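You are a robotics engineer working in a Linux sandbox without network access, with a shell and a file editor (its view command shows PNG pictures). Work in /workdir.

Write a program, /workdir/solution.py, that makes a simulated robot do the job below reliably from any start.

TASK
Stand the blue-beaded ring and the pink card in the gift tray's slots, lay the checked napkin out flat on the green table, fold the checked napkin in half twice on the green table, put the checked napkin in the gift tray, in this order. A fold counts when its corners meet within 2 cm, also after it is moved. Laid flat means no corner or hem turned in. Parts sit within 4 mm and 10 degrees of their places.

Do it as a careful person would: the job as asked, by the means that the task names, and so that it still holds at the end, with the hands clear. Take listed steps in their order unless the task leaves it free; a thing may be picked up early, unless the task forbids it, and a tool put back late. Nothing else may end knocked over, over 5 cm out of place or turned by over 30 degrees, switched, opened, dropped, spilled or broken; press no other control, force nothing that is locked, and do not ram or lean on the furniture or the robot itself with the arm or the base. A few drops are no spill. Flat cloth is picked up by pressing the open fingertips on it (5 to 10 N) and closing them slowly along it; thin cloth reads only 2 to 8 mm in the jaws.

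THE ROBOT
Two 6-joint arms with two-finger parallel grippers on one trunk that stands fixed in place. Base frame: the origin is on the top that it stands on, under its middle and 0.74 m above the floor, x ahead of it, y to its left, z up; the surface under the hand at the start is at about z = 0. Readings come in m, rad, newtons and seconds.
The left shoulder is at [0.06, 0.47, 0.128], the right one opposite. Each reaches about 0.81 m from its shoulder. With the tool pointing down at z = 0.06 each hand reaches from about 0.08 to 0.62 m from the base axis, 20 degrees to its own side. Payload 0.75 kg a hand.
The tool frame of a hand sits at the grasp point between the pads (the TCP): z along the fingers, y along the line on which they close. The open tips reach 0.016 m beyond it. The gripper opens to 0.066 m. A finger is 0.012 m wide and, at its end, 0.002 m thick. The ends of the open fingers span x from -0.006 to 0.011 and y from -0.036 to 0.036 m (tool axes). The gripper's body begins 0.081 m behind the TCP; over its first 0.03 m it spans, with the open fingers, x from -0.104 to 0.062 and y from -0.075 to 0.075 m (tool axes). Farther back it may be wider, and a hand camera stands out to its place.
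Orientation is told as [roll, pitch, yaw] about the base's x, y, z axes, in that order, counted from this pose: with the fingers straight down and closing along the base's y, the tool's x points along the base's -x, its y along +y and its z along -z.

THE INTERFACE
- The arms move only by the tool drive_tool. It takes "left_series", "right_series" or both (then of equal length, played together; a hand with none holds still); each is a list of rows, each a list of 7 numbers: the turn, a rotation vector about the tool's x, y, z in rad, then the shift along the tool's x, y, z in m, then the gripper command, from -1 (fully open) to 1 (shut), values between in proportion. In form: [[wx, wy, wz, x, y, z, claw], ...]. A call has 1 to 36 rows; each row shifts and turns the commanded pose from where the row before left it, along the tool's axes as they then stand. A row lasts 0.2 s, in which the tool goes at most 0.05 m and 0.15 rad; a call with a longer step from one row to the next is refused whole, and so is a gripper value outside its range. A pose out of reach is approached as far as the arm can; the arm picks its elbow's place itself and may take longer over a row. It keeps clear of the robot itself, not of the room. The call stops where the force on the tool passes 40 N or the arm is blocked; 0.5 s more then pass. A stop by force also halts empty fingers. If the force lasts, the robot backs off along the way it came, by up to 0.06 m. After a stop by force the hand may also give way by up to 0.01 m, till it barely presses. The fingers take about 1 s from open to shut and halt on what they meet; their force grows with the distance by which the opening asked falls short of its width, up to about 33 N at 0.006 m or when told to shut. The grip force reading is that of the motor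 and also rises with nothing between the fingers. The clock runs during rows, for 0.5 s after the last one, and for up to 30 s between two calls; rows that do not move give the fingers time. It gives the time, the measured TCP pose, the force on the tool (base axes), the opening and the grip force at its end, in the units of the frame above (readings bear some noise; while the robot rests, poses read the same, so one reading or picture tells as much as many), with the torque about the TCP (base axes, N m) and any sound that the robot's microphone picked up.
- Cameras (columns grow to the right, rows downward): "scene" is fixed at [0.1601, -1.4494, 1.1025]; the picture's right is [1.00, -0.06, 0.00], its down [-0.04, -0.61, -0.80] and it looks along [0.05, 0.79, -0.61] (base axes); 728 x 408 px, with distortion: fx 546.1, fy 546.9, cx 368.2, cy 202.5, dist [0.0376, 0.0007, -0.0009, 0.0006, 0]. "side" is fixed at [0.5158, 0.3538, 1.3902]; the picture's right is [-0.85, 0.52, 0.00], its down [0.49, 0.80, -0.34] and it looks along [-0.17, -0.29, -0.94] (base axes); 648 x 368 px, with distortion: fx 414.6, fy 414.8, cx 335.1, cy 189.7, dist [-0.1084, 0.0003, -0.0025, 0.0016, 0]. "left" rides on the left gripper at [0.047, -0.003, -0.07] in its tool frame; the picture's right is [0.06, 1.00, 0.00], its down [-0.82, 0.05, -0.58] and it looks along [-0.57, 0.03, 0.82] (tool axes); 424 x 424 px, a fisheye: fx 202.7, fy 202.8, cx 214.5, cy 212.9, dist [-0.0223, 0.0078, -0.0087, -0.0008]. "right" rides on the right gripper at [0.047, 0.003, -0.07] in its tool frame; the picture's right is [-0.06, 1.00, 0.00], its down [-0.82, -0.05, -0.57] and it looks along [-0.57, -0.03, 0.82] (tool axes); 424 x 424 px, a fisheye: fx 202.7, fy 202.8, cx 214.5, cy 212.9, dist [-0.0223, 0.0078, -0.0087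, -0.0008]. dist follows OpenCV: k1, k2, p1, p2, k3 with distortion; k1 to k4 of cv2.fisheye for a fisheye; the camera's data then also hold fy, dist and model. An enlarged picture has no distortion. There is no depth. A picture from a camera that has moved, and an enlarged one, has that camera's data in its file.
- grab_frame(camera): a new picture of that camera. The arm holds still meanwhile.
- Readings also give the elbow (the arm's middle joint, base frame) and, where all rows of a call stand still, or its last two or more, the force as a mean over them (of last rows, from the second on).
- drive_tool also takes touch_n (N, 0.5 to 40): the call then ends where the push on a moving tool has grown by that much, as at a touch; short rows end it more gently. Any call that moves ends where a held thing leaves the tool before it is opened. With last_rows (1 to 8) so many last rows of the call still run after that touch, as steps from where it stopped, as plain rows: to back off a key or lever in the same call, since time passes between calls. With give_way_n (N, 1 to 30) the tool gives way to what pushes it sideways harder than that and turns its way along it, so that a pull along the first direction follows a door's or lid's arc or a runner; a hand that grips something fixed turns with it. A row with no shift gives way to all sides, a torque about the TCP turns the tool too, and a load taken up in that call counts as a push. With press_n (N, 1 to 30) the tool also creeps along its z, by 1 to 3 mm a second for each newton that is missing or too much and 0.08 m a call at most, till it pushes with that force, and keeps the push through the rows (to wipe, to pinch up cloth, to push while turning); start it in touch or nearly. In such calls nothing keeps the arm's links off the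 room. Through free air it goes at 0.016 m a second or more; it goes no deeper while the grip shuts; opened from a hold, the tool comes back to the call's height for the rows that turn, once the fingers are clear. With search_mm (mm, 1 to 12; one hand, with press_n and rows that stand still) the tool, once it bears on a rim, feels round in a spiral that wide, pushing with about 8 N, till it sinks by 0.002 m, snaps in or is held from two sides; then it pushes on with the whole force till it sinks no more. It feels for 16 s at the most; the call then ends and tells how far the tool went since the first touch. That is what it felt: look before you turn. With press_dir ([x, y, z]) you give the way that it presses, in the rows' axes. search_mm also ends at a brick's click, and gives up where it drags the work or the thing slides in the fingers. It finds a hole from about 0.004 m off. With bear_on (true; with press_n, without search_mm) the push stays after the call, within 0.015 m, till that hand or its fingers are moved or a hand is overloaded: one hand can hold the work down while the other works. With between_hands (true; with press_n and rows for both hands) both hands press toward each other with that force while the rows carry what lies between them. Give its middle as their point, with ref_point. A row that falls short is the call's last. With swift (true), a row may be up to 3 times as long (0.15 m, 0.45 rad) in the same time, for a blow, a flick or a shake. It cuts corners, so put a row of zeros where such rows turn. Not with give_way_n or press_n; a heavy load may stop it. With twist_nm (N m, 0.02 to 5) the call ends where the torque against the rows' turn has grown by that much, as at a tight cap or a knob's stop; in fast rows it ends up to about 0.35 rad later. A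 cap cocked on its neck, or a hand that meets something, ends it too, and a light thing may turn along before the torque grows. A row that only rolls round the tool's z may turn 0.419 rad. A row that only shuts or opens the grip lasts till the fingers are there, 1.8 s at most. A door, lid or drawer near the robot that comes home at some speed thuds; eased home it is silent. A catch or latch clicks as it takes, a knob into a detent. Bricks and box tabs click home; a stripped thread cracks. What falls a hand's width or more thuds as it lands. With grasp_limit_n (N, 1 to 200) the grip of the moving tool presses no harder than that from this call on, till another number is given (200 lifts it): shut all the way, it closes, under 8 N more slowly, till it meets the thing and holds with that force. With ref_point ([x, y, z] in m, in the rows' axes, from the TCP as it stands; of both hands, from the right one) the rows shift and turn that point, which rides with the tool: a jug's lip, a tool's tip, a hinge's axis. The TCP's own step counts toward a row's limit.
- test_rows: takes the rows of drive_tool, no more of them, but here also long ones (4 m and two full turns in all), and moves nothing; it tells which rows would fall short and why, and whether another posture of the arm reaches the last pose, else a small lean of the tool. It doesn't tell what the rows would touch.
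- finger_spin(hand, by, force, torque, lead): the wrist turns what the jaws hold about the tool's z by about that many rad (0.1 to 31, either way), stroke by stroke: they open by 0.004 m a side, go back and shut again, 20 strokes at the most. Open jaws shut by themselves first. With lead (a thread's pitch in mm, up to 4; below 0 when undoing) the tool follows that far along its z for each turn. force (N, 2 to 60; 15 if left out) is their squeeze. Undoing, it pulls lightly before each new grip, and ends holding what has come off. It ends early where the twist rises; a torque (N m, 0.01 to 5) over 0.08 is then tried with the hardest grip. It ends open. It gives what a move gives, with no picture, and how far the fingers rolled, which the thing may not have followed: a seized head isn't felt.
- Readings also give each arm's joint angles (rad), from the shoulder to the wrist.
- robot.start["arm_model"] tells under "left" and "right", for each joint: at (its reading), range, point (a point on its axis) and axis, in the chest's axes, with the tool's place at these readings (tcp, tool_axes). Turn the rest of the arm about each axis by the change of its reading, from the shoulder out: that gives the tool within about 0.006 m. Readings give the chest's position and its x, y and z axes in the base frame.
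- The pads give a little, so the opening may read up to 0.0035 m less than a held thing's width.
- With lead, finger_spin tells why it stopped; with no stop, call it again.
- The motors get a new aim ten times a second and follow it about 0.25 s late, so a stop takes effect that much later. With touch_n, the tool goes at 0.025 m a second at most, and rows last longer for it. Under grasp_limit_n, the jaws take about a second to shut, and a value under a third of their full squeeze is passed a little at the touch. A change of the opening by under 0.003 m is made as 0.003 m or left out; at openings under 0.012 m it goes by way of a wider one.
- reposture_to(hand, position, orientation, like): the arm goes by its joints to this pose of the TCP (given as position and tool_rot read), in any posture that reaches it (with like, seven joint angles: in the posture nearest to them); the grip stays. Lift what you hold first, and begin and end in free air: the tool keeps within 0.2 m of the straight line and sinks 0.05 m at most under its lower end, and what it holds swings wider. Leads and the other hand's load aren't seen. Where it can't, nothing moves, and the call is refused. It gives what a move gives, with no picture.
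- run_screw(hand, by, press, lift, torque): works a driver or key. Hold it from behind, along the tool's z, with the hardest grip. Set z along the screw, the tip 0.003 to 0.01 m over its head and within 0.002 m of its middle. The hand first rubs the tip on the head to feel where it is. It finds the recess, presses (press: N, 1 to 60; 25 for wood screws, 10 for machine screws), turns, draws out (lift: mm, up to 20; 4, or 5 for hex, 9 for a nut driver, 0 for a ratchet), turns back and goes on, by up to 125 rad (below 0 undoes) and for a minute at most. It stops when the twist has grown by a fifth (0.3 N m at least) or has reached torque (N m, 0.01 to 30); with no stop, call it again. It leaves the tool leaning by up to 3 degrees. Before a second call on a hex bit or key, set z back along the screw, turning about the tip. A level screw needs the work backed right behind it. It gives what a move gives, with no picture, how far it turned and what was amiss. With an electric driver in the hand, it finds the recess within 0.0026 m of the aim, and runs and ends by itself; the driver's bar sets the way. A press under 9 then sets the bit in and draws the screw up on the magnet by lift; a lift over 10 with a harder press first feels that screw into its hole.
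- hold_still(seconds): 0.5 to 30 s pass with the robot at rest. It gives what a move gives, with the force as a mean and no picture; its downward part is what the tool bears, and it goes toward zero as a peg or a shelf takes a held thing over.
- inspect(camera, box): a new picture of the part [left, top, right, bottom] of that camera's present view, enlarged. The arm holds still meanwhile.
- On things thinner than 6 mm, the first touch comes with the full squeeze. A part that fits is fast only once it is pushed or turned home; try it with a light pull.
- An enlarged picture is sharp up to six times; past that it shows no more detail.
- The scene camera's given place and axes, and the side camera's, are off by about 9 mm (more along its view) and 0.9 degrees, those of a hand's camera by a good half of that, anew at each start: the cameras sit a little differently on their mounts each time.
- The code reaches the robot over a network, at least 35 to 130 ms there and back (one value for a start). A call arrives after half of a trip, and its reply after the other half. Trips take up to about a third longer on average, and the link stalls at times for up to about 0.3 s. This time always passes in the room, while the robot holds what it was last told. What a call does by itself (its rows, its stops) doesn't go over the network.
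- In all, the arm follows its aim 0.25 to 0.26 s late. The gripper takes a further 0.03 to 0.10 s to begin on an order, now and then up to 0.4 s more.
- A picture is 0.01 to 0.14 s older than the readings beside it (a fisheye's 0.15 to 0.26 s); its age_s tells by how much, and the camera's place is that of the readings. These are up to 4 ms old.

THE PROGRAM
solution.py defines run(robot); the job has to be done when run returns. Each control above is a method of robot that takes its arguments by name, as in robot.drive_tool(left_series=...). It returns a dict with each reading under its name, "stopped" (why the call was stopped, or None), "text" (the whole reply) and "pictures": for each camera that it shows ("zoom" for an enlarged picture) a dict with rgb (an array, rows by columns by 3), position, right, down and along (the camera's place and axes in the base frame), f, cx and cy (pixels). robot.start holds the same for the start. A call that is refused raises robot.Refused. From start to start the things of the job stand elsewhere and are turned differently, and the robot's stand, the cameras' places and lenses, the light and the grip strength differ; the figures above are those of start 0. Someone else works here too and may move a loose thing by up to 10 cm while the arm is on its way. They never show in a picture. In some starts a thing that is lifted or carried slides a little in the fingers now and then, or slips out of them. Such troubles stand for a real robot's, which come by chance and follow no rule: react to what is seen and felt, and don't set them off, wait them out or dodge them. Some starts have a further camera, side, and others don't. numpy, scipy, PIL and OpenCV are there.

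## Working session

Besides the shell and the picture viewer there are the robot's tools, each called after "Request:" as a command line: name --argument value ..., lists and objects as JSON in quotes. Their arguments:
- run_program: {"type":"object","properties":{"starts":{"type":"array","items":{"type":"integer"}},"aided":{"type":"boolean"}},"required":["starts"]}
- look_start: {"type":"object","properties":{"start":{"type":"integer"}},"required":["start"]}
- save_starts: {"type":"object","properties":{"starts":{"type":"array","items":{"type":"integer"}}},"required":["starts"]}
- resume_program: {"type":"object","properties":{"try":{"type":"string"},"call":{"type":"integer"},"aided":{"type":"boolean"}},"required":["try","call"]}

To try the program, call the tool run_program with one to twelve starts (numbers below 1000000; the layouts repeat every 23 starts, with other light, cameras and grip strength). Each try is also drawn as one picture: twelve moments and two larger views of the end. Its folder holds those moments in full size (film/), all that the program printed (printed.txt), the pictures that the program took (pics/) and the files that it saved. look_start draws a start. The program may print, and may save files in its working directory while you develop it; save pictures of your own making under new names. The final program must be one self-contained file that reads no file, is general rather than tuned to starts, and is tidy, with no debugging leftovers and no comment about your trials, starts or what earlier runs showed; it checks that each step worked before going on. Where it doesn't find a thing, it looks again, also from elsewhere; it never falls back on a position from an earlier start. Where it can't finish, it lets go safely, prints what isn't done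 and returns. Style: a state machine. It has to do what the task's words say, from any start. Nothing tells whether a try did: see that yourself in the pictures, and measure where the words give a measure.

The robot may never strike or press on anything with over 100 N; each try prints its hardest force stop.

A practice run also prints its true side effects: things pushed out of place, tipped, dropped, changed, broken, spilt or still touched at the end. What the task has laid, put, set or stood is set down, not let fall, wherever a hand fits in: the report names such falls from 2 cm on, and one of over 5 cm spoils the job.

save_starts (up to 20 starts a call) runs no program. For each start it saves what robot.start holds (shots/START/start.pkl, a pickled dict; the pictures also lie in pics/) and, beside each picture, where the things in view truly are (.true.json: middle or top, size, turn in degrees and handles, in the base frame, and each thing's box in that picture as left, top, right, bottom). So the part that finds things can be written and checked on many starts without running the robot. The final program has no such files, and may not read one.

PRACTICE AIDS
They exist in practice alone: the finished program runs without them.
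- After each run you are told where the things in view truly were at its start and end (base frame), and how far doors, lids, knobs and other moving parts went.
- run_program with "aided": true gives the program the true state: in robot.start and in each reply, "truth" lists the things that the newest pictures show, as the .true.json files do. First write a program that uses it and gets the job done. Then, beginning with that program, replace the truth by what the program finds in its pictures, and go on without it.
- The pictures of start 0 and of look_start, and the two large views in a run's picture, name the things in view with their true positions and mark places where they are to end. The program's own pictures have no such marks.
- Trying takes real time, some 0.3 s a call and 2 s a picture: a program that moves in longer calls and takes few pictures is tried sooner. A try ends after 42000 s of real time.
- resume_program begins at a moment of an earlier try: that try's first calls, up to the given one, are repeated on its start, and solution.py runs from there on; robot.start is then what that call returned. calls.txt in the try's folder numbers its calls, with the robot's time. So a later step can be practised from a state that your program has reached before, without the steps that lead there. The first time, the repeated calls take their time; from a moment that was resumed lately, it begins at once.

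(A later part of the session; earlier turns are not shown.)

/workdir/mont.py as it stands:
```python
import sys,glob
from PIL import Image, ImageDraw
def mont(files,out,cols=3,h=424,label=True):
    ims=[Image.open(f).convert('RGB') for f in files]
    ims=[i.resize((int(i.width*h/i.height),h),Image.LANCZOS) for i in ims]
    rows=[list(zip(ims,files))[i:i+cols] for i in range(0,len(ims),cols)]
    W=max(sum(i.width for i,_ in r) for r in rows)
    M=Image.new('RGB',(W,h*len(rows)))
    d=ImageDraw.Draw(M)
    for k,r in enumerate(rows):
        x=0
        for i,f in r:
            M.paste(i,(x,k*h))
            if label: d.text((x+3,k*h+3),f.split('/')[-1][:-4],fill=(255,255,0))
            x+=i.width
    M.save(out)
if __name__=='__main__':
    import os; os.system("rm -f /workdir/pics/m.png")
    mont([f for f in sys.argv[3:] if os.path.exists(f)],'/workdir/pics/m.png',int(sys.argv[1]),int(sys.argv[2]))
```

```bash
cd /workdir; cat dev/lab.py dev/aided.py dev/drylab.py /tmp/t_edge.py; grep -n "TRAY_PARTS" -A8 src/d_calib.py src/f_things.py | head -50; ls runs | tail -30
```

```text
"""dev: single cloth experiments from resumed moments"""
from exp import *
def old(robot,path):
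    d,b,q=resume(robot,path)
    for a in b.arms: a.cargo=None; a.berth=0.008
    b.room.shoulders=[a.shoulder for a in b.arms]; b.room.frames={}; b.room.homes={}
    b.room.boxes['bed']=b.room.boxes.pop('gift tray')
    return d,b,q
def corners(d,cam='scene'):
    r=d.inspect(camera=cam,box=[200,60,520,340]) if cam=='scene' else d.inspect(camera=cam,box=[150,150,270,270])
    return np.array(d.truth['checked napkin']['own_corners'])
def mm(p): return str((np.asarray(p)*1e3).round().astype(int))
def lens(d,pairs):
    C=corners(d); return ' '.join('%.0f(z%.0f)'%(1e3*norm((C[i]-C[j])[:2]),1e3*max(C[i,2],C[j,2])) for i,j in pairs)
def down(b,poses,bite,force):
    b.travel({a:a.solve(hovering(a,poses[a],0.05)) if a in poses else a.parked for a in b.arms},widths=dict.fromkeys(poses,bite))
    b.move({a:shifted(p,0.01*Z) for a,p in poses.items()},step=0.025,rest=1,skip=['bed'])
    b.move(poses,step=0.008,rest=1,free=False,skip=['bed']); b.bear_down(list(poses),force)
def rise(b,arms,by,step=0.004):
    for a in arms: a.push=np.zeros(3)
    b.move({a:shifted(a.aim,by*Z) for a in arms},step=step,free=False,skip=['bed'])
def two_layers(d,b,arm,x,y,across,bite,force,pairs,pace=0.006,shut=0.0,restore=True):
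    pose=pinch_choices(b,arm,Grip(np.array([x,y,0]),across),[0])[0].pose
    s='x%.3f y%.3f bite %.3f F %d shut %.4f: '%(x,y,bite,force,shut)+lens(d,pairs)
    down(b,{arm:pose},bite,force); s+=' at '+mm(arm.pose.p)+' f%.0f'%arm.force[2]
    b.grip({arm:shut},pace=pace); s+=' | shut %.4f '%arm.gap+lens(d,pairs)
    rise(b,[arm],0.018); s+=' | %.4f'%arm.gap; rise(b,[arm],0.045,0.02); s+=' up %.4f '%arm.gap+lens(d,pairs)
    print(s)
    if restore:
        b.move({arm:shifted(pose,0.002*Z)},step=0.015,rest=1,free=False); b.bear_down([arm],5); b.grip({arm:OPEN},pace=0.01); rise(b,[arm],0.04,0.02)
def shot(d,tag,pic): keep(d,tag,pic)
def runno():
    import re; return int(re.search(r'runs/(\d+)_',os.getcwd()).group(1))
def close_look(d,b,arm,c,out,tag,r=0.05):
    eye=b.ranked(arm,[Pose(at_height(c+0.0*out,0.05),attitude(y,l)) for y in np.arange(-3,3,0.4) for l in(0,0.3,0.6)])[0]
    b.travel(b.alone(arm,eye.q),widths={arm:OPEN}); keep(d,tag,b.zoom(arm,c-0.02*out,r))
def slide(b,arm,by,step=0.008): b.move({arm:shifted(arm.aim,by)},step=step,free=False,skip=['bed'])
_old=old
def old(robot,path):
    d,b,q=_old(robot,path)
    if type(robot).__name__=='Fake': robot.body=b; sys.stdout=sys.__stdout__
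    return d,b,q
def runno():
    import re; return int(os.environ.get('RUN') or re.search(r'runs/(\d+)_',os.getcwd()).group(1))
def lean_of(pose): return np.arctan2(pose.R[:,2]@heading(yaw_of(pose.R)),-pose.R[2,2])
def shove(b,grips,goal,turn,force=4):
    mid=np.mean([g.p for g in grips.values()],0); best=[]
    for _,ch in compatible(b,{a:pinch_choices(b,a,g,[0])[:10] for a,g in grips.items()})[:12]:
        ends={a:level_choices(b,a,at_height(goal+rot(turn*Z)@(grips[a].p-mid),TOUCH),[yaw_of(c.pose.R)+turn],[0.0]) for a,c in ch.items()}
        for _,e in compatible(b,ends)[:2]:
            paths={a:[Pose(at_height(mid+t*(goal-mid)+rot(t*turn*Z)@(grips[a].p-mid),TOUCH),attitude(yaw_of(c.pose.R)+t*turn,lean_of(c.pose)*(1-t)+t*lean_of(e[a].pose))) for t in np.linspace(0,1,7)[1:]] for a,c in ch.items()}
            try: b.plan(paths,{a:c.q for a,c in ch.items()})
            except NoWay: continue
            down(b,{a:c.pose for a,c in ch.items()},0.048,force)
            dz={a:a.aim.p[2]-TOUCH for a in ch}
            b.follow({a:[shifted(p,dz[a]*Z) for p in P] for a,P in paths.items()},step=0.012,free=False); return
    raise NoWay('shove')
def old_job(robot,path,folds,facing):
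    d,b,q=old(robot,path); job=Job.__new__(Job); job.__dict__.update(body=b,room=b.room,left=b.left,right=b.right,visits=Counter(),done=3,unsure=set(),napkin=BENCH,top=None,folds=folds,facing=facing,used=[],ears=0)
    job.note_tray(np.array([0.33,-0.33,0.0])); hook(d,job)
    if type(robot).__name__=='Fake': fake_tops(job)
    return d,b,job
class FakeTop(TopView):
    def __init__(s,c,yaw,size): s.c=rectangle(c,yaw,size,0.002); s.middle=s.c.mean(0); s.outline=s.c; s.area=np.prod(size)
    def quad(s): return Quad(s.c,norm(np.roll(s.c,-1,0)-s.c),0.002,np.zeros(4))
def fake_tops(job):
    HOOK[0]=lambda tag,*a: print(tag,*[x for x in a if isinstance(x,(str,Exception))]) if tag in('state','trouble') else print(tag,*a) if tag=='page' else None
    def see(b,near):
        if job.visits['stow_napkin']: return FakeTop(job.room.boxes['bed'].centre,0,(0.17,0.17))
        return FakeTop(near,bearing(job.facing),(0.17 if job.folds else 0.34,0.34 if job.folds<2 else 0.17))
    i_job.see_napkin=see; i_job.find_tray=lambda b,t:t
def at_view(robot,path,folds,facing,first):
    """go on from an overview; first is any checkpoint of that start"""
    d=begin(robot); _,d.start,T,*_=pickle.load(open(first,'rb')); d.truth={**T,**d.truth}; d.n=int(os.path.basename(path)[:3])
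    b,pics,C=load_view(path); b.robot=d; d.body=b
    if type(robot).__name__=='Fake': robot.body=b; sys.stdout=sys.__stdout__
    job=Job.__new__(Job); job.__dict__.update(body=b,room=b.room,left=b.left,right=b.right,visits=Counter(),done=3,unsure=set(),napkin=BENCH,top=TopView(pics,b.room),folds=folds,facing=facing,used=[],ears=0)
    job.note_tray(np.array([0.33,-0.33,0.0])); hook(d,job)
    if type(robot).__name__=='Fake': fake_tops(job)
    return d,b,job
def fold_test(robot,path,variants,first):
    v=variants[runno()-first]; V.update(v)
    d,job,st=go_on(robot,path); b=job.body; print('variant',v)
    if type(robot).__name__=='Fake': robot.body=b; sys.stdout=sys.__stdout__; fake_tops(job)
    i_job.STATES['second_fold']=State(job.visits['second_fold'],'inspect_napkin'); job.visits['second_fold']-=1; Job.finish=lambda s:None
    for k in('flatten','place_napkin','stow_napkin'): i_job.STATES[k]=State(0,None)
    job.run('second_fold'); print('at',d.n)
from harness import *
from e_body import *
def room_from_truth(b,d):
    for k in ('blue-beaded ring','pink card','ring block','card stand','gift tray'):
        t=d.truth.get(k)
        if t: b.room.boxes[k]=Box(np.array(t['centre']),np.radians(t['yaw']),t['size'][:2],t['foot_top_z'][1])
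def boot(robot):
    d=begin(robot); b=d.body=Body(d)
    fake=type(robot).__name__=='Fake'
    if fake: robot.body=b; sys.stdout=sys.__stdout__
    for a in b.arms: b.synchronise(a)
    pics=survey(b)
    if fake:
        t=d.truth['green table_top']['top']; table=np.array([0,0.745,t[1]+0.62,0.08,0.62-t[1]]); tray=np.r_[d.truth['gift tray']['centre'][:2],0]; m=0
    else:
        tray=guess_tray(pics); table,tray,m=calibrate(b.arms,pics,tray)
    for a in b.arms: b.greens[a]=np.median([p.green for p in pics if p.arm is a],0)
    b.room.table=table; room_from_truth(b,d)
    print(table,tray,m)
    return d,b,pics,tray
def nap(d,tag=''):
    t=d.truth['checked napkin']; print(tag,'t',d.t,'call',d.n,'real',round(time.time()-d.t0),t.get('own_corners'),t.get('lies_open'),t.get('top_z'))
    return np.array(t['own_corners']),np.array(t['centre'])
from g_cloth import *
def draw(tv,truth=None,marks=(),crop=0.27):
    im=np.clip(tv.rgb*[140,160,125],0,255).astype(np.uint8)[...,::-1]; im=cv2.resize(im,None,fx=2,fy=2)
    u=lambda p: tuple(int(round(v)) for v in tv.cells(p)*2+0.5)
    if tv.area:
        o=tv.outline
        for p in o[::2]: cv2.circle(im,u(p),0,(0,255,255),-1)
        for c in tv.corners():
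            col=(0,0,255) if c.true>0.45 else (0,0,0); cv2.line(im,u(c.p),u(c.p+0.02*c.outward),col,2)
            cv2.putText(im,str(int(np.degrees(c.angle))),u(c.p+0.025*c.outward),0,0.4,col,1)
        for k,h in enumerate(tv.hems()[:3]):
            col=[(0,128,255),(0,200,0),(200,200,0)][k]
            for g in h.grips: cv2.line(im,u(g.p-BITE/2*heading(g.across)),u(g.p+BITE/2*heading(g.across)),col,2 if k==0 else 1)
            cv2.putText(im,'%.2f'%h.merit,u((h.grips[0].p+h.grips[1].p)/2),0,0.55,(0,0,0),2); cv2.line(im,u(h.grips[0].p),u(h.grips[1].p),col,1)
        mid=u((o.min(0)+o.max(0))/2)
    else: mid=(im.shape[1]//2,im.shape[0]//2)
    for i,p in enumerate([] if truth is None else truth): cv2.circle(im,u(p),5,(255,0,255),1); cv2.putText(im,str(i),u(p),0,0.45,(255,0,255),1)
    for p in marks: cv2.drawMarker(im,u(p),(0,140,255),0,12,2)
    h=int(crop*1000); return cv2.getRectSubPix(im,(2*h,2*h),mid)[::-1,::-1].copy() if 0 else cv2.getRectSubPix(im,(2*h,2*h),mid)

def logged(d,b,tag,pics,marks=(),**k):
    tv=TopView(pics,b.room,**k); C,c=nap(d,tag) if 'own_corners' in d.truth['checked napkin'] else (None,None)
    os.makedirs('v',exist_ok=True); cv2.imwrite(f'v/{d.n:03d}_{tag}_top.png',draw(tv,C,marks))
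    b.robot=None; pickle.dump((b,[(p.arm.name,p.data,p.q,p.width) for p in pics],C),open(f'v/{d.n:03d}_{tag}.pkl','wb')); b.robot=d
    return tv
def load_view(f):
    b,P,C=pickle.load(open(f,'rb')); pics=[]
    for name,data,q,w in P:
        a=getattr(b,name); a.q=q; a.gap=w; pics.append(Picture(a,data,b.greens[a]))
    return b,pics,C
def guarded(go):
    def run(robot):
        try: go(robot)
        except Exception:
            import traceback; e=sys.exc_info(); print('FAIL',repr(e[1])[:200],'<'.join(f'{f.name}:{f.lineno}' for f in traceback.extract_tb(e[2])[:0:-1]))
    return run
def startno():
    import re; m=re.search(r'start(\d+)',os.getcwd()); return int(m.group(1)) if m else 0

def shots(d,b,tray):
    """close pictures of ring, card and slots"""
    L,R=b.arms; out=[]
    ring,card=(d.truth[k] for k in('blue-beaded ring','pink card'))
    navy=at_height(tray,0.035)+0.1225*heading(tray[2])+0.0575*heading(tray[2]+np.pi/2); pink=navy-0.115*heading(tray[2]+np.pi/2)
    for t,turn,slot,ryaw in((ring,0,navy,0),(ring,np.pi/2,navy,1.5),(card,np.pi/2,pink,0),(card,0,pink,1.5)):
        p=at_height(t['centre'],0.125); yaw=np.radians(t['yaw'])+turn
        cl=b.ranked(L,[L.upright(p,yaw+h) for h in(0,np.pi)]); cr=b.ranked(R,[R.upright(slot+0.06*Z,ryaw)])
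        if not cl: continue
        b.travel({L:cl[0].q,R:cr[0].q})
        for a,q,r in((L,np.array(t['centre']),0.07),(R,slot,0.065)):
            z=b.zoom(a,q,r); out.append((a.name,t['name'],z.data,z.q,z.width)); keep(d,'shot',z)
    b.robot=None; pickle.dump((b,out,d.truth,tray),open('shots.pkl','wb')); b.robot=d

def fitpic(p,frame=None,size=300):
    im=p.data['rgb'].copy(); e,m=refine.last
    for u,k in zip(e.pixels,m): cv2.circle(im,tuple(np.round(u).astype(int).tolist()),2,(0,255,0) if abs(k)<0.0007 else (255,0,0),-1)
    return im
def told(f,g=None):
    if g is not None: f=compose(inverse(g),f)
    return '%s %s'%((f.p*1e3).round(1),np.degrees(rotvec(f.R)).round(1))
import sys,os; sys.path[:0]=['/workdir','/workdir/dev','/workdir/src']
os.environ['RUN']=sys.argv[1]; os.makedirs('/tmp/dry',exist_ok=True); os.chdir('/tmp/dry')
from fake import *
import solution
r=Fake(int(sys.argv[2]) if sys.argv[2:] else 6); r.start['truth']=[]; solution.run(r); print('robot time',r.t)
import sys; sys.path[:0]=['/workdir/dev','/workdir/src']
from job import *
n,st,T,job,s=pickle.load(open('/workdir/runs/090_start72/c421.pkl','rb')); b=job.body; R=b.right
print(R.limits.round(2)); print({k:(np.round(v.centre,3),v.size,v.top) for k,v in b.room.boxes.items()})
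th=0.22; w=heading(th); n=heading(th-np.pi/2)
o=0.057+0.12
for name,s,z,rs in(('clasp',-0.125,0.0,(0.8,1.0,1.2,1.4,1.57)),('apex',0.03,0.15,(0,)),('end',0.175,0.014,(-0.5,-0.65,-0.8,-0.95))):
    p=at_height(o*n+s*w,z); print(name,p.round(3))
    for r in rs:
        out=[]
        for sense in(1,-1):
            for skew in(-0.3,0,0.3,0.5,0.7,0.9):
                q=R.solve(Pose(p,rolled(w,r,skew,sense)))
                out.append('   -    ' if q is None else '%4.2f/%4.1f'%(R.margin(q),q[5]))
            out.append('|')
        print('  r',r,*out)
src/f_things.py:286:TRAY_PARTS = {"bed": Box(-0.025 * X, 0.0, (0.24, 0.24), 0.005),
src/f_things.py-287-              "slots": Box(0.1225 * X, 0.0, (0.055, 0.25), 0.031),
src/f_things.py-288-              "near rim": Box(-0.1475 * X, 0.0, (0.005, 0.25), 0.031),
src/f_things.py-289-              "left rim": Box(0.1225 * Y, 0.0, (0.3, 0.005), 0.031),
src/f_things.py-290-              "right rim": Box(-0.1225 * Y, 0.0, (0.3, 0.005), 0.031)}
src/f_things.py-291-SLOTTED = {"ring": Box(0.1223 * X + 0.06 * Y, -np.pi / 2, (0.099, 0.037), 0.0305),
src/f_things.py-292-           "card": Box(0.1223 * X - 0.06 * Y, np.pi / 2, (0.099, 0.031), 0.0305)}
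src/f_things.py-293-
src/f_things.py-294-
077_start64
077_start65
077_start66
077_start67
077_start68
077_start69
078_start61
079_start61
080_start61
081_start61
082_start61
083_start61
084_start61
085_start61
086_start61
087_start61
088_start61
089_start61
090_start70
090_start71
090_start72
090_start73
090_start74
090_start75
090_start76
090_start77
090_start78
090_start79
090_start80
090_start81
```

```bash
cd /workdir; cat dev/fake.py; cat /tmp/t_dry2.py; cat src/c_picture.py; ls runs/012_start6 | head -30
```

```text
"""a kinematic stand-in for the robot: checks that plans run"""
import sys,pickle,json,glob
sys.path[:0]=['/workdir/src','/workdir/dev']
from e_body import *
class Fake:
    class Refused(Exception): pass
    def __init__(s,k):
        s.start=pickle.load(open(f'/workdir/shots/{k}/start.pkl','rb')); s.t=0
        T={}
        for f in glob.glob(f'/workdir/shots/{k}/**/*.true.json',recursive=True):
            j=json.load(open(f)); j=j if isinstance(j,list) else j.get('things',j)
            for t in j: T[t['name']+('_top' if 'top' in t else '')]=t
        s.start['truth']=list(T.values())
        s.arms={n:Arm(s.start,n) for n in('left','right')}; s.q={n:a.q for n,a in s.arms.items()}; s.cmd={n:a.reading for n,a in s.arms.items()}; s.w={n:OPEN for n in s.arms}
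        s.body=None
    def reply(s,**k):
        r=dict(stopped=None,text='',t=s.t,pictures={},**k)
        for n,a in s.arms.items():
            q=s.q[n]
            if s.body: q=getattr(s.body,n).goal
            p,R=a.chain(q)[0]
            r[n+'_position']=list(p-R@TIP); r[n+'_tool_rot']=list(Rotation.from_matrix(R@DOWN).as_euler('xyz')); r[n+'_joint angles']=list(np.insert(q,2,0)); r[n+'_grip_width']=max(s.w[n],0.003); r[n+'_force']=[0,0,0]
        return r
    def drive_tool(s,**k):
        for n,a in s.arms.items():
            for r in k.get(n+'_series',[]):
                r=np.array(r); assert norm(r[:3])<=0.15 and norm(r[3:6])<=0.05 and abs(r[6])<=1,r
                s.w[n]=(1-r[6])/2*OPEN
        s.t+=0.6+0.2*max(len(v) for n,v in k.items() if n.endswith('series'))
        return s.reply()
    def reposture_to(s,**k): return s.reply()
    def hold_still(s,seconds): s.t+=seconds; return s.reply()
    def grab_frame(s,camera):
        r=s.reply(); r['pictures'][camera]=s.start['pictures'][camera]; return r
    def inspect(s,camera,box):
        r=s.reply(); r['pictures']['zoom']=s.start['pictures'][camera]; return r
import sys; sys.path[:0]=['/workdir','/workdir/dev','/workdir/src']
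from job import *
from fake import Fake
import g_cloth
def load(s,n):
    b,pics,C=load_view(f'/workdir/runs/032_start{s}/v/{n:03d}_top.pkl'); tv=TopView(pics,b.room)
    r=Fake(s%23); r.body=b; b.robot=r
    for a in b.arms: a.cargo=None
    return b,tv,r
for s,n in((23,201),(23,248),(37,268),(44,321),(34,225)):
  for flip in (False,True):
    b,tv,r=load(s,n); t=time.time()
    for h in tv.hems()[:10]:
        lay=plan_spread(b,h,tv.middle,flip)
        if lay: break
    spread(b,lay,h); print(s,n,'ear',has_ear(tv.quad()),'spread',flip,h.lengthwise,h.inward.round(1),lay.neat,lay.ahead,round(r.t),'cpu',round(time.time()-t,1))
  b,tv,r=load(s,n); q=tv.quad()
  if folds_of(q)==0:
        t=time.time(); fold_first(b,q.corners); print('  fold',round(r.t),round(time.time()-t,1))
from b_arm import *

# ---------------------------------------------------------------------------- pictures


class View:
    """A hand camera's lens at a pose: maps between points and pixels."""

    def __init__(self, data, pose):
        self.p, self.R = pose
        self.focal = np.array([data["f"], data.get("fy", data["f"])])
        self.centre = np.array([data["cx"], data["cy"]])
        self.fisheye = data["dist"] if data.get("model") == "fisheye" else None

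    def stretch(self, angle):
        k, a = self.fisheye, np.minimum(angle * angle, 1.7)
        return 1 + a * (k[0] + a * (k[1] + a * (k[2] + a * k[3])))

    def project(self, points):
        c = (np.asarray(points, float) - self.p) @ self.R
        if self.fisheye is None:
            return c[..., :2] / np.maximum(c[..., 2:], 1e-6) * self.focal + self.centre
        angle = np.arctan2(norm(c[..., :2]), c[..., 2])
        return unit(c[..., :2]) * (angle * self.stretch(angle))[..., None] * self.focal + self.centre

    def rays(self, pixels):
        xy = (np.asarray(pixels, float) - self.centre) / self.focal
        if self.fisheye is None:
            return unit(np.concatenate([xy, np.ones_like(xy[..., :1])], -1)) @ self.R.T
        angle = radius = norm(xy)
        for _ in range(8):
            angle = radius / self.stretch(angle)
        return np.concatenate([unit(xy) * np.sin(angle)[..., None], np.cos(angle)[..., None]], -1) @ self.R.T

    def on_level(self, pixels, z):
        """Where the pixels' rays meet the level z; far away for rays that miss it."""
        rays = self.rays(pixels)
        return self.p + rays * ((z - self.p[2]) / np.minimum(rays[..., 2], -1e-3))[..., None]


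class Picture:
    """A hand camera's picture, its colours told relative to the green of the table."""

    def __init__(self, arm, data, green=None):
        self.arm, self.data, self.width = arm, data, arm.gap
        self.q = arm.joints_of(compose(camera_pose(data), inverse(arm.mount)), arm.q)
        rgb = ndimage.gaussian_filter(data["rgb"].astype(np.float32), (0.7, 0.7, 0)) + 2
        self.green = table_green(rgb) if green is None else green
        self.rgb = rgb / self.green.astype(np.float32)
        self.light = self.rgb[..., 1]
        self.red = np.log(self.rgb[..., 0] / self.light)
        self.blue = np.log(self.rgb[..., 2] / self.light)

    def view(self, errors=None):
        return View(self.data, self.arm.camera_at(self.q, errors))

    def view_from_tool(self, errors=None):
        return View(self.data, self.arm.mount_with(self.arm.errors if errors is None else errors))

    def shows(self, pixels):
        height, width = self.light.shape
        inside = (pixels > 3).all(-1) & (pixels < [width - 4, height - 4]).all(-1)
        if self.data.get("model") == "fisheye":
            inside &= norm(pixels - [self.data["cx"], self.data["cy"]]) < 0.485 * width
        return inside


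def table_green(rgb):
    rgb = rgb[::3, ::3].reshape(-1, 3)
    red, blue = np.log(rgb[:, 0] / rgb[:, 1]), np.log(rgb[:, 2] / rgb[:, 1])
    green = (rgb[:, 1] > 70) & (blue < -0.1) & (blue > -0.48) & (red > -0.25) & (red < -0.45 * blue - 0.1)
    return np.median(rgb[green if green.any() else slice(None)], axis=0)


def sample(image, pixels):
    return ndimage.map_coordinates(image, [pixels[..., 1], pixels[..., 0]], order=1, mode="nearest")


def pixels_of(mask):
    return np.argwhere(mask)[:, ::-1].astype(float)


def blobs(mask, least):
    """The connected parts of a mask with at least so many pixels, largest first."""
    labels, count = ndimage.label(mask)
    sizes = np.bincount(labels.ravel(), minlength=count + 1)[1:]
    return [labels == i + 1 for i in np.argsort(-sizes) if sizes[i] >= least]


Outline = namedtuple("Outline", "points along outward")


def straight_outline(a, b, outward, count, trim=0.08):
    t = np.linspace(trim, 1 - trim, count)[:, None]
    return Outline(a + (b - a) * t, np.tile(unit(b - a), (count, 1)), np.tile(outward, (count, 1)))


def joined(outlines):
    return Outline(*(np.concatenate(part) for part in zip(*outlines)))


Edges = namedtuple("Edges", "pixels normals step")


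def find_edges(view, outline, image, reach):
    """Next to each point of an outline, the place where the image rises most steeply outward."""
    start = view.project(outline.points)
    along = unit(view.project(outline.points + 1e-4 * outline.along) - start)
    normals = along[:, ::-1] * [-1, 1]
    normals *= np.sign(((view.project(outline.points + 1e-4 * outline.outward) - start) * normals).sum(1))[:, None]
    offsets = np.arange(-reach - 4, reach + 4.01, 0.5)
    profile = sample(image, start[:, None] + normals[:, None] * offsets[:, None])
    rise = profile[:, 6:] - profile[:, :-6]
    rows, best = np.arange(len(start))[:, None], np.argmax(rise[:, 5:-5], axis=1)[:, None] + 5
    around = np.arange(-5, 6)
    weights = np.maximum(rise[rows, best + around] - rise[rows, best] / 2, 0)
    offset = offsets[best[:, 0] + 3] + 0.5 * (weights @ around) / np.maximum(weights.sum(1), 1e-9)
    return Edges(start + normals * offset[:, None], normals, rise[rows, best][:, 0])


def edge_misses(view, points, edges):
    return ((view.project(points) - edges.pixels) * edges.normals).sum(1)


def tempered(misses, tolerance):
    """Misses scaled down where they are far beyond a tolerance, so that strays count little in a fit."""
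    return np.sign(misses) * tolerance * np.sqrt(np.log1p((misses / tolerance) ** 2))
calls.txt
film.png
fold0.pkl
it0.pkl
out.txt
printed.txt
solution.py
v
```

```bash
cd /workdir; python mont.py 2 400 start0/pics/000_scene.png start0/pics/000_side.png; cat runs/012_start6/out.txt | tail -20; sed -n 1,60p dev/harness.py; grep -n "fold0\|t193\| 193" runs/012_start6/calls.txt | head; tail -5 runs/012_start6/calls.txt
```

```text
    try: go(robot)
         ~~^^^^^^^
  File "solution.py", line 24, in run
    fold(b,lay)
    ~~~~^^^^^^^
  File "/workdir/src/g_cloth.py", line 255, in fold
    open_along(body, body.arms, -lay.back, 0.03, 0.03)
    ~~~~~~~~~~^^^^^^^^^^^^^^^^^^^^^^^^^^^^^^^^^^^^^^^^
  File "/workdir/src/g_cloth.py", line 92, in open_along
    body.move({arm: shifted(arm.aim, way * further) for arm in arms}, step=0.008, free=False)
    ~~~~~~~~~^^^^^^^^^^^^^^^^^^^^^^^^^^^^^^^^^^^^^^^^^^^^^^^^^^^^^^^^^^^^^^^^^^^^^^^^^^^^^^^^
  File "/workdir/src/e_body.py", line 129, in move
    self.follow({arm: [pose] for arm, pose in poses.items()}, **options)
    ~~~~~~~~~~~^^^^^^^^^^^^^^^^^^^^^^^^^^^^^^^^^^^^^^^^^^^^^^^^^^^^^^^^^
  File "/workdir/src/e_body.py", line 126, in follow
    self.run(self.plan(paths, {arm: arm.goal for arm in paths}, step, skip), **options)
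             ~~~~~~~~~^^^^^^^^^^^^^^^^^^^^^^^^^^^^^^^^^^^^^^^^^^^^^^^^^^^^^
  File "/workdir/src/e_body.py", line 118, in plan
    raise Trouble(f"no way through {[pose.p.round(2).tolist() for pose in poses.values()]}")
a_head.Trouble: no way through [[0.24, -0.12, 0.02], [0.37, -0.11, 0.01]]
import sys,os,time,pickle,glob
sys.path.insert(0,'/workdir/src')
import numpy as np
np.set_printoptions(precision=4,suppress=True,linewidth=200)
class Dev:
    """logs calls; keeps the newest truth"""
    def __init__(s,robot,base=0):
        s._r=robot; s.start=robot.start; s.Refused=robot.Refused; s.n=base; s.truth={}; s.body=None; s.moves=[]; s.t=robot.start.get('t',0); s.t0=time.time()
        s._truth(robot.start)
    def _truth(s,r):
        for t in r.get('truth') or []: s.truth[t['name']+('_top' if 'top' in t else '')]=t
    def __getattr__(s,name):
        f=getattr(s._r,name)
        def call(**k):
            r=f(**k); s.n+=1; s._truth(r); s.t=r.get('t',s.t)
            if 'text' in r and name not in('grab_frame','inspect'):
                std=('t','position','tool_rot','force','moment','grip_width','gripper_force','joint angles','elbow','chest position','chest axes','mean force','stops so far','hardest press of base, trunk or arm so far')
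                ex=[l for l in r['text'].split('\n') if l and l.split(':')[0].replace('left_','').replace('right_','') not in std and 'joints allow' not in l]
                if ex: print('   !!',s.n,ex)
            return r
        return call
    def save(s,name,obj):
        b=s.body; b.robot=None
        pickle.dump((s.n,s.start,s.truth,b,obj),open(name+'.pkl','wb')); b.robot=s
        print('CHECKPOINT',name,'call',s.n,'t',s.t,'real',round(time.time()-s.t0))
def begin(robot):
    sys.stdout=open('out.txt','w',buffering=1)
    return Dev(robot)
def resume(robot,path):
    d=begin(robot); d.n,d.start,T,d.body,obj=pickle.load(open(path,'rb')); d.truth={**T,**d.truth}; d.body.robot=d
    return d,d.body,obj
def film(d,tag,cams=('side','scene'),at=None,half=0.25):
    import cv2
    from cam import Cam
    for c in cams:
        if c not in d.start['pictures']: continue
        C=Cam(d.start['pictures'][c]); at=np.array([0.35,0.05,0.1] if at is None else at); u=C.proj(at); h=C.f[0]*half/np.linalg.norm(at-C.p); H,W=C.rgb.shape[:2]
        box=[int(max(0,u[0]-h*1.2)),int(max(0,u[1]-h)),int(min(W,u[0]+h*1.2)),int(min(H,u[1]+h))]
        im=d.inspect(camera=c,box=box)['pictures']['zoom']['rgb']
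        os.makedirs('v',exist_ok=True); cv2.imwrite(f'v/{d.n:03d}_{tag}_{c}.png',im[...,::-1])
def keep(d,tag,pic):
    import cv2
    os.makedirs('v',exist_ok=True); cv2.imwrite(f'v/{d.n:03d}_{tag}_{pic.arm.name}.png',pic.data['rgb'][...,::-1])
122:122 193.2 s drive_tool
123:123 193.3 s grab_frame
124:124 193.4 s grab_frame
135 218.4 s inspect
136 219.4 s drive_tool
137 220.6 s drive_tool
138 220.7 s grab_frame
139 220.8 s grab_frame
```

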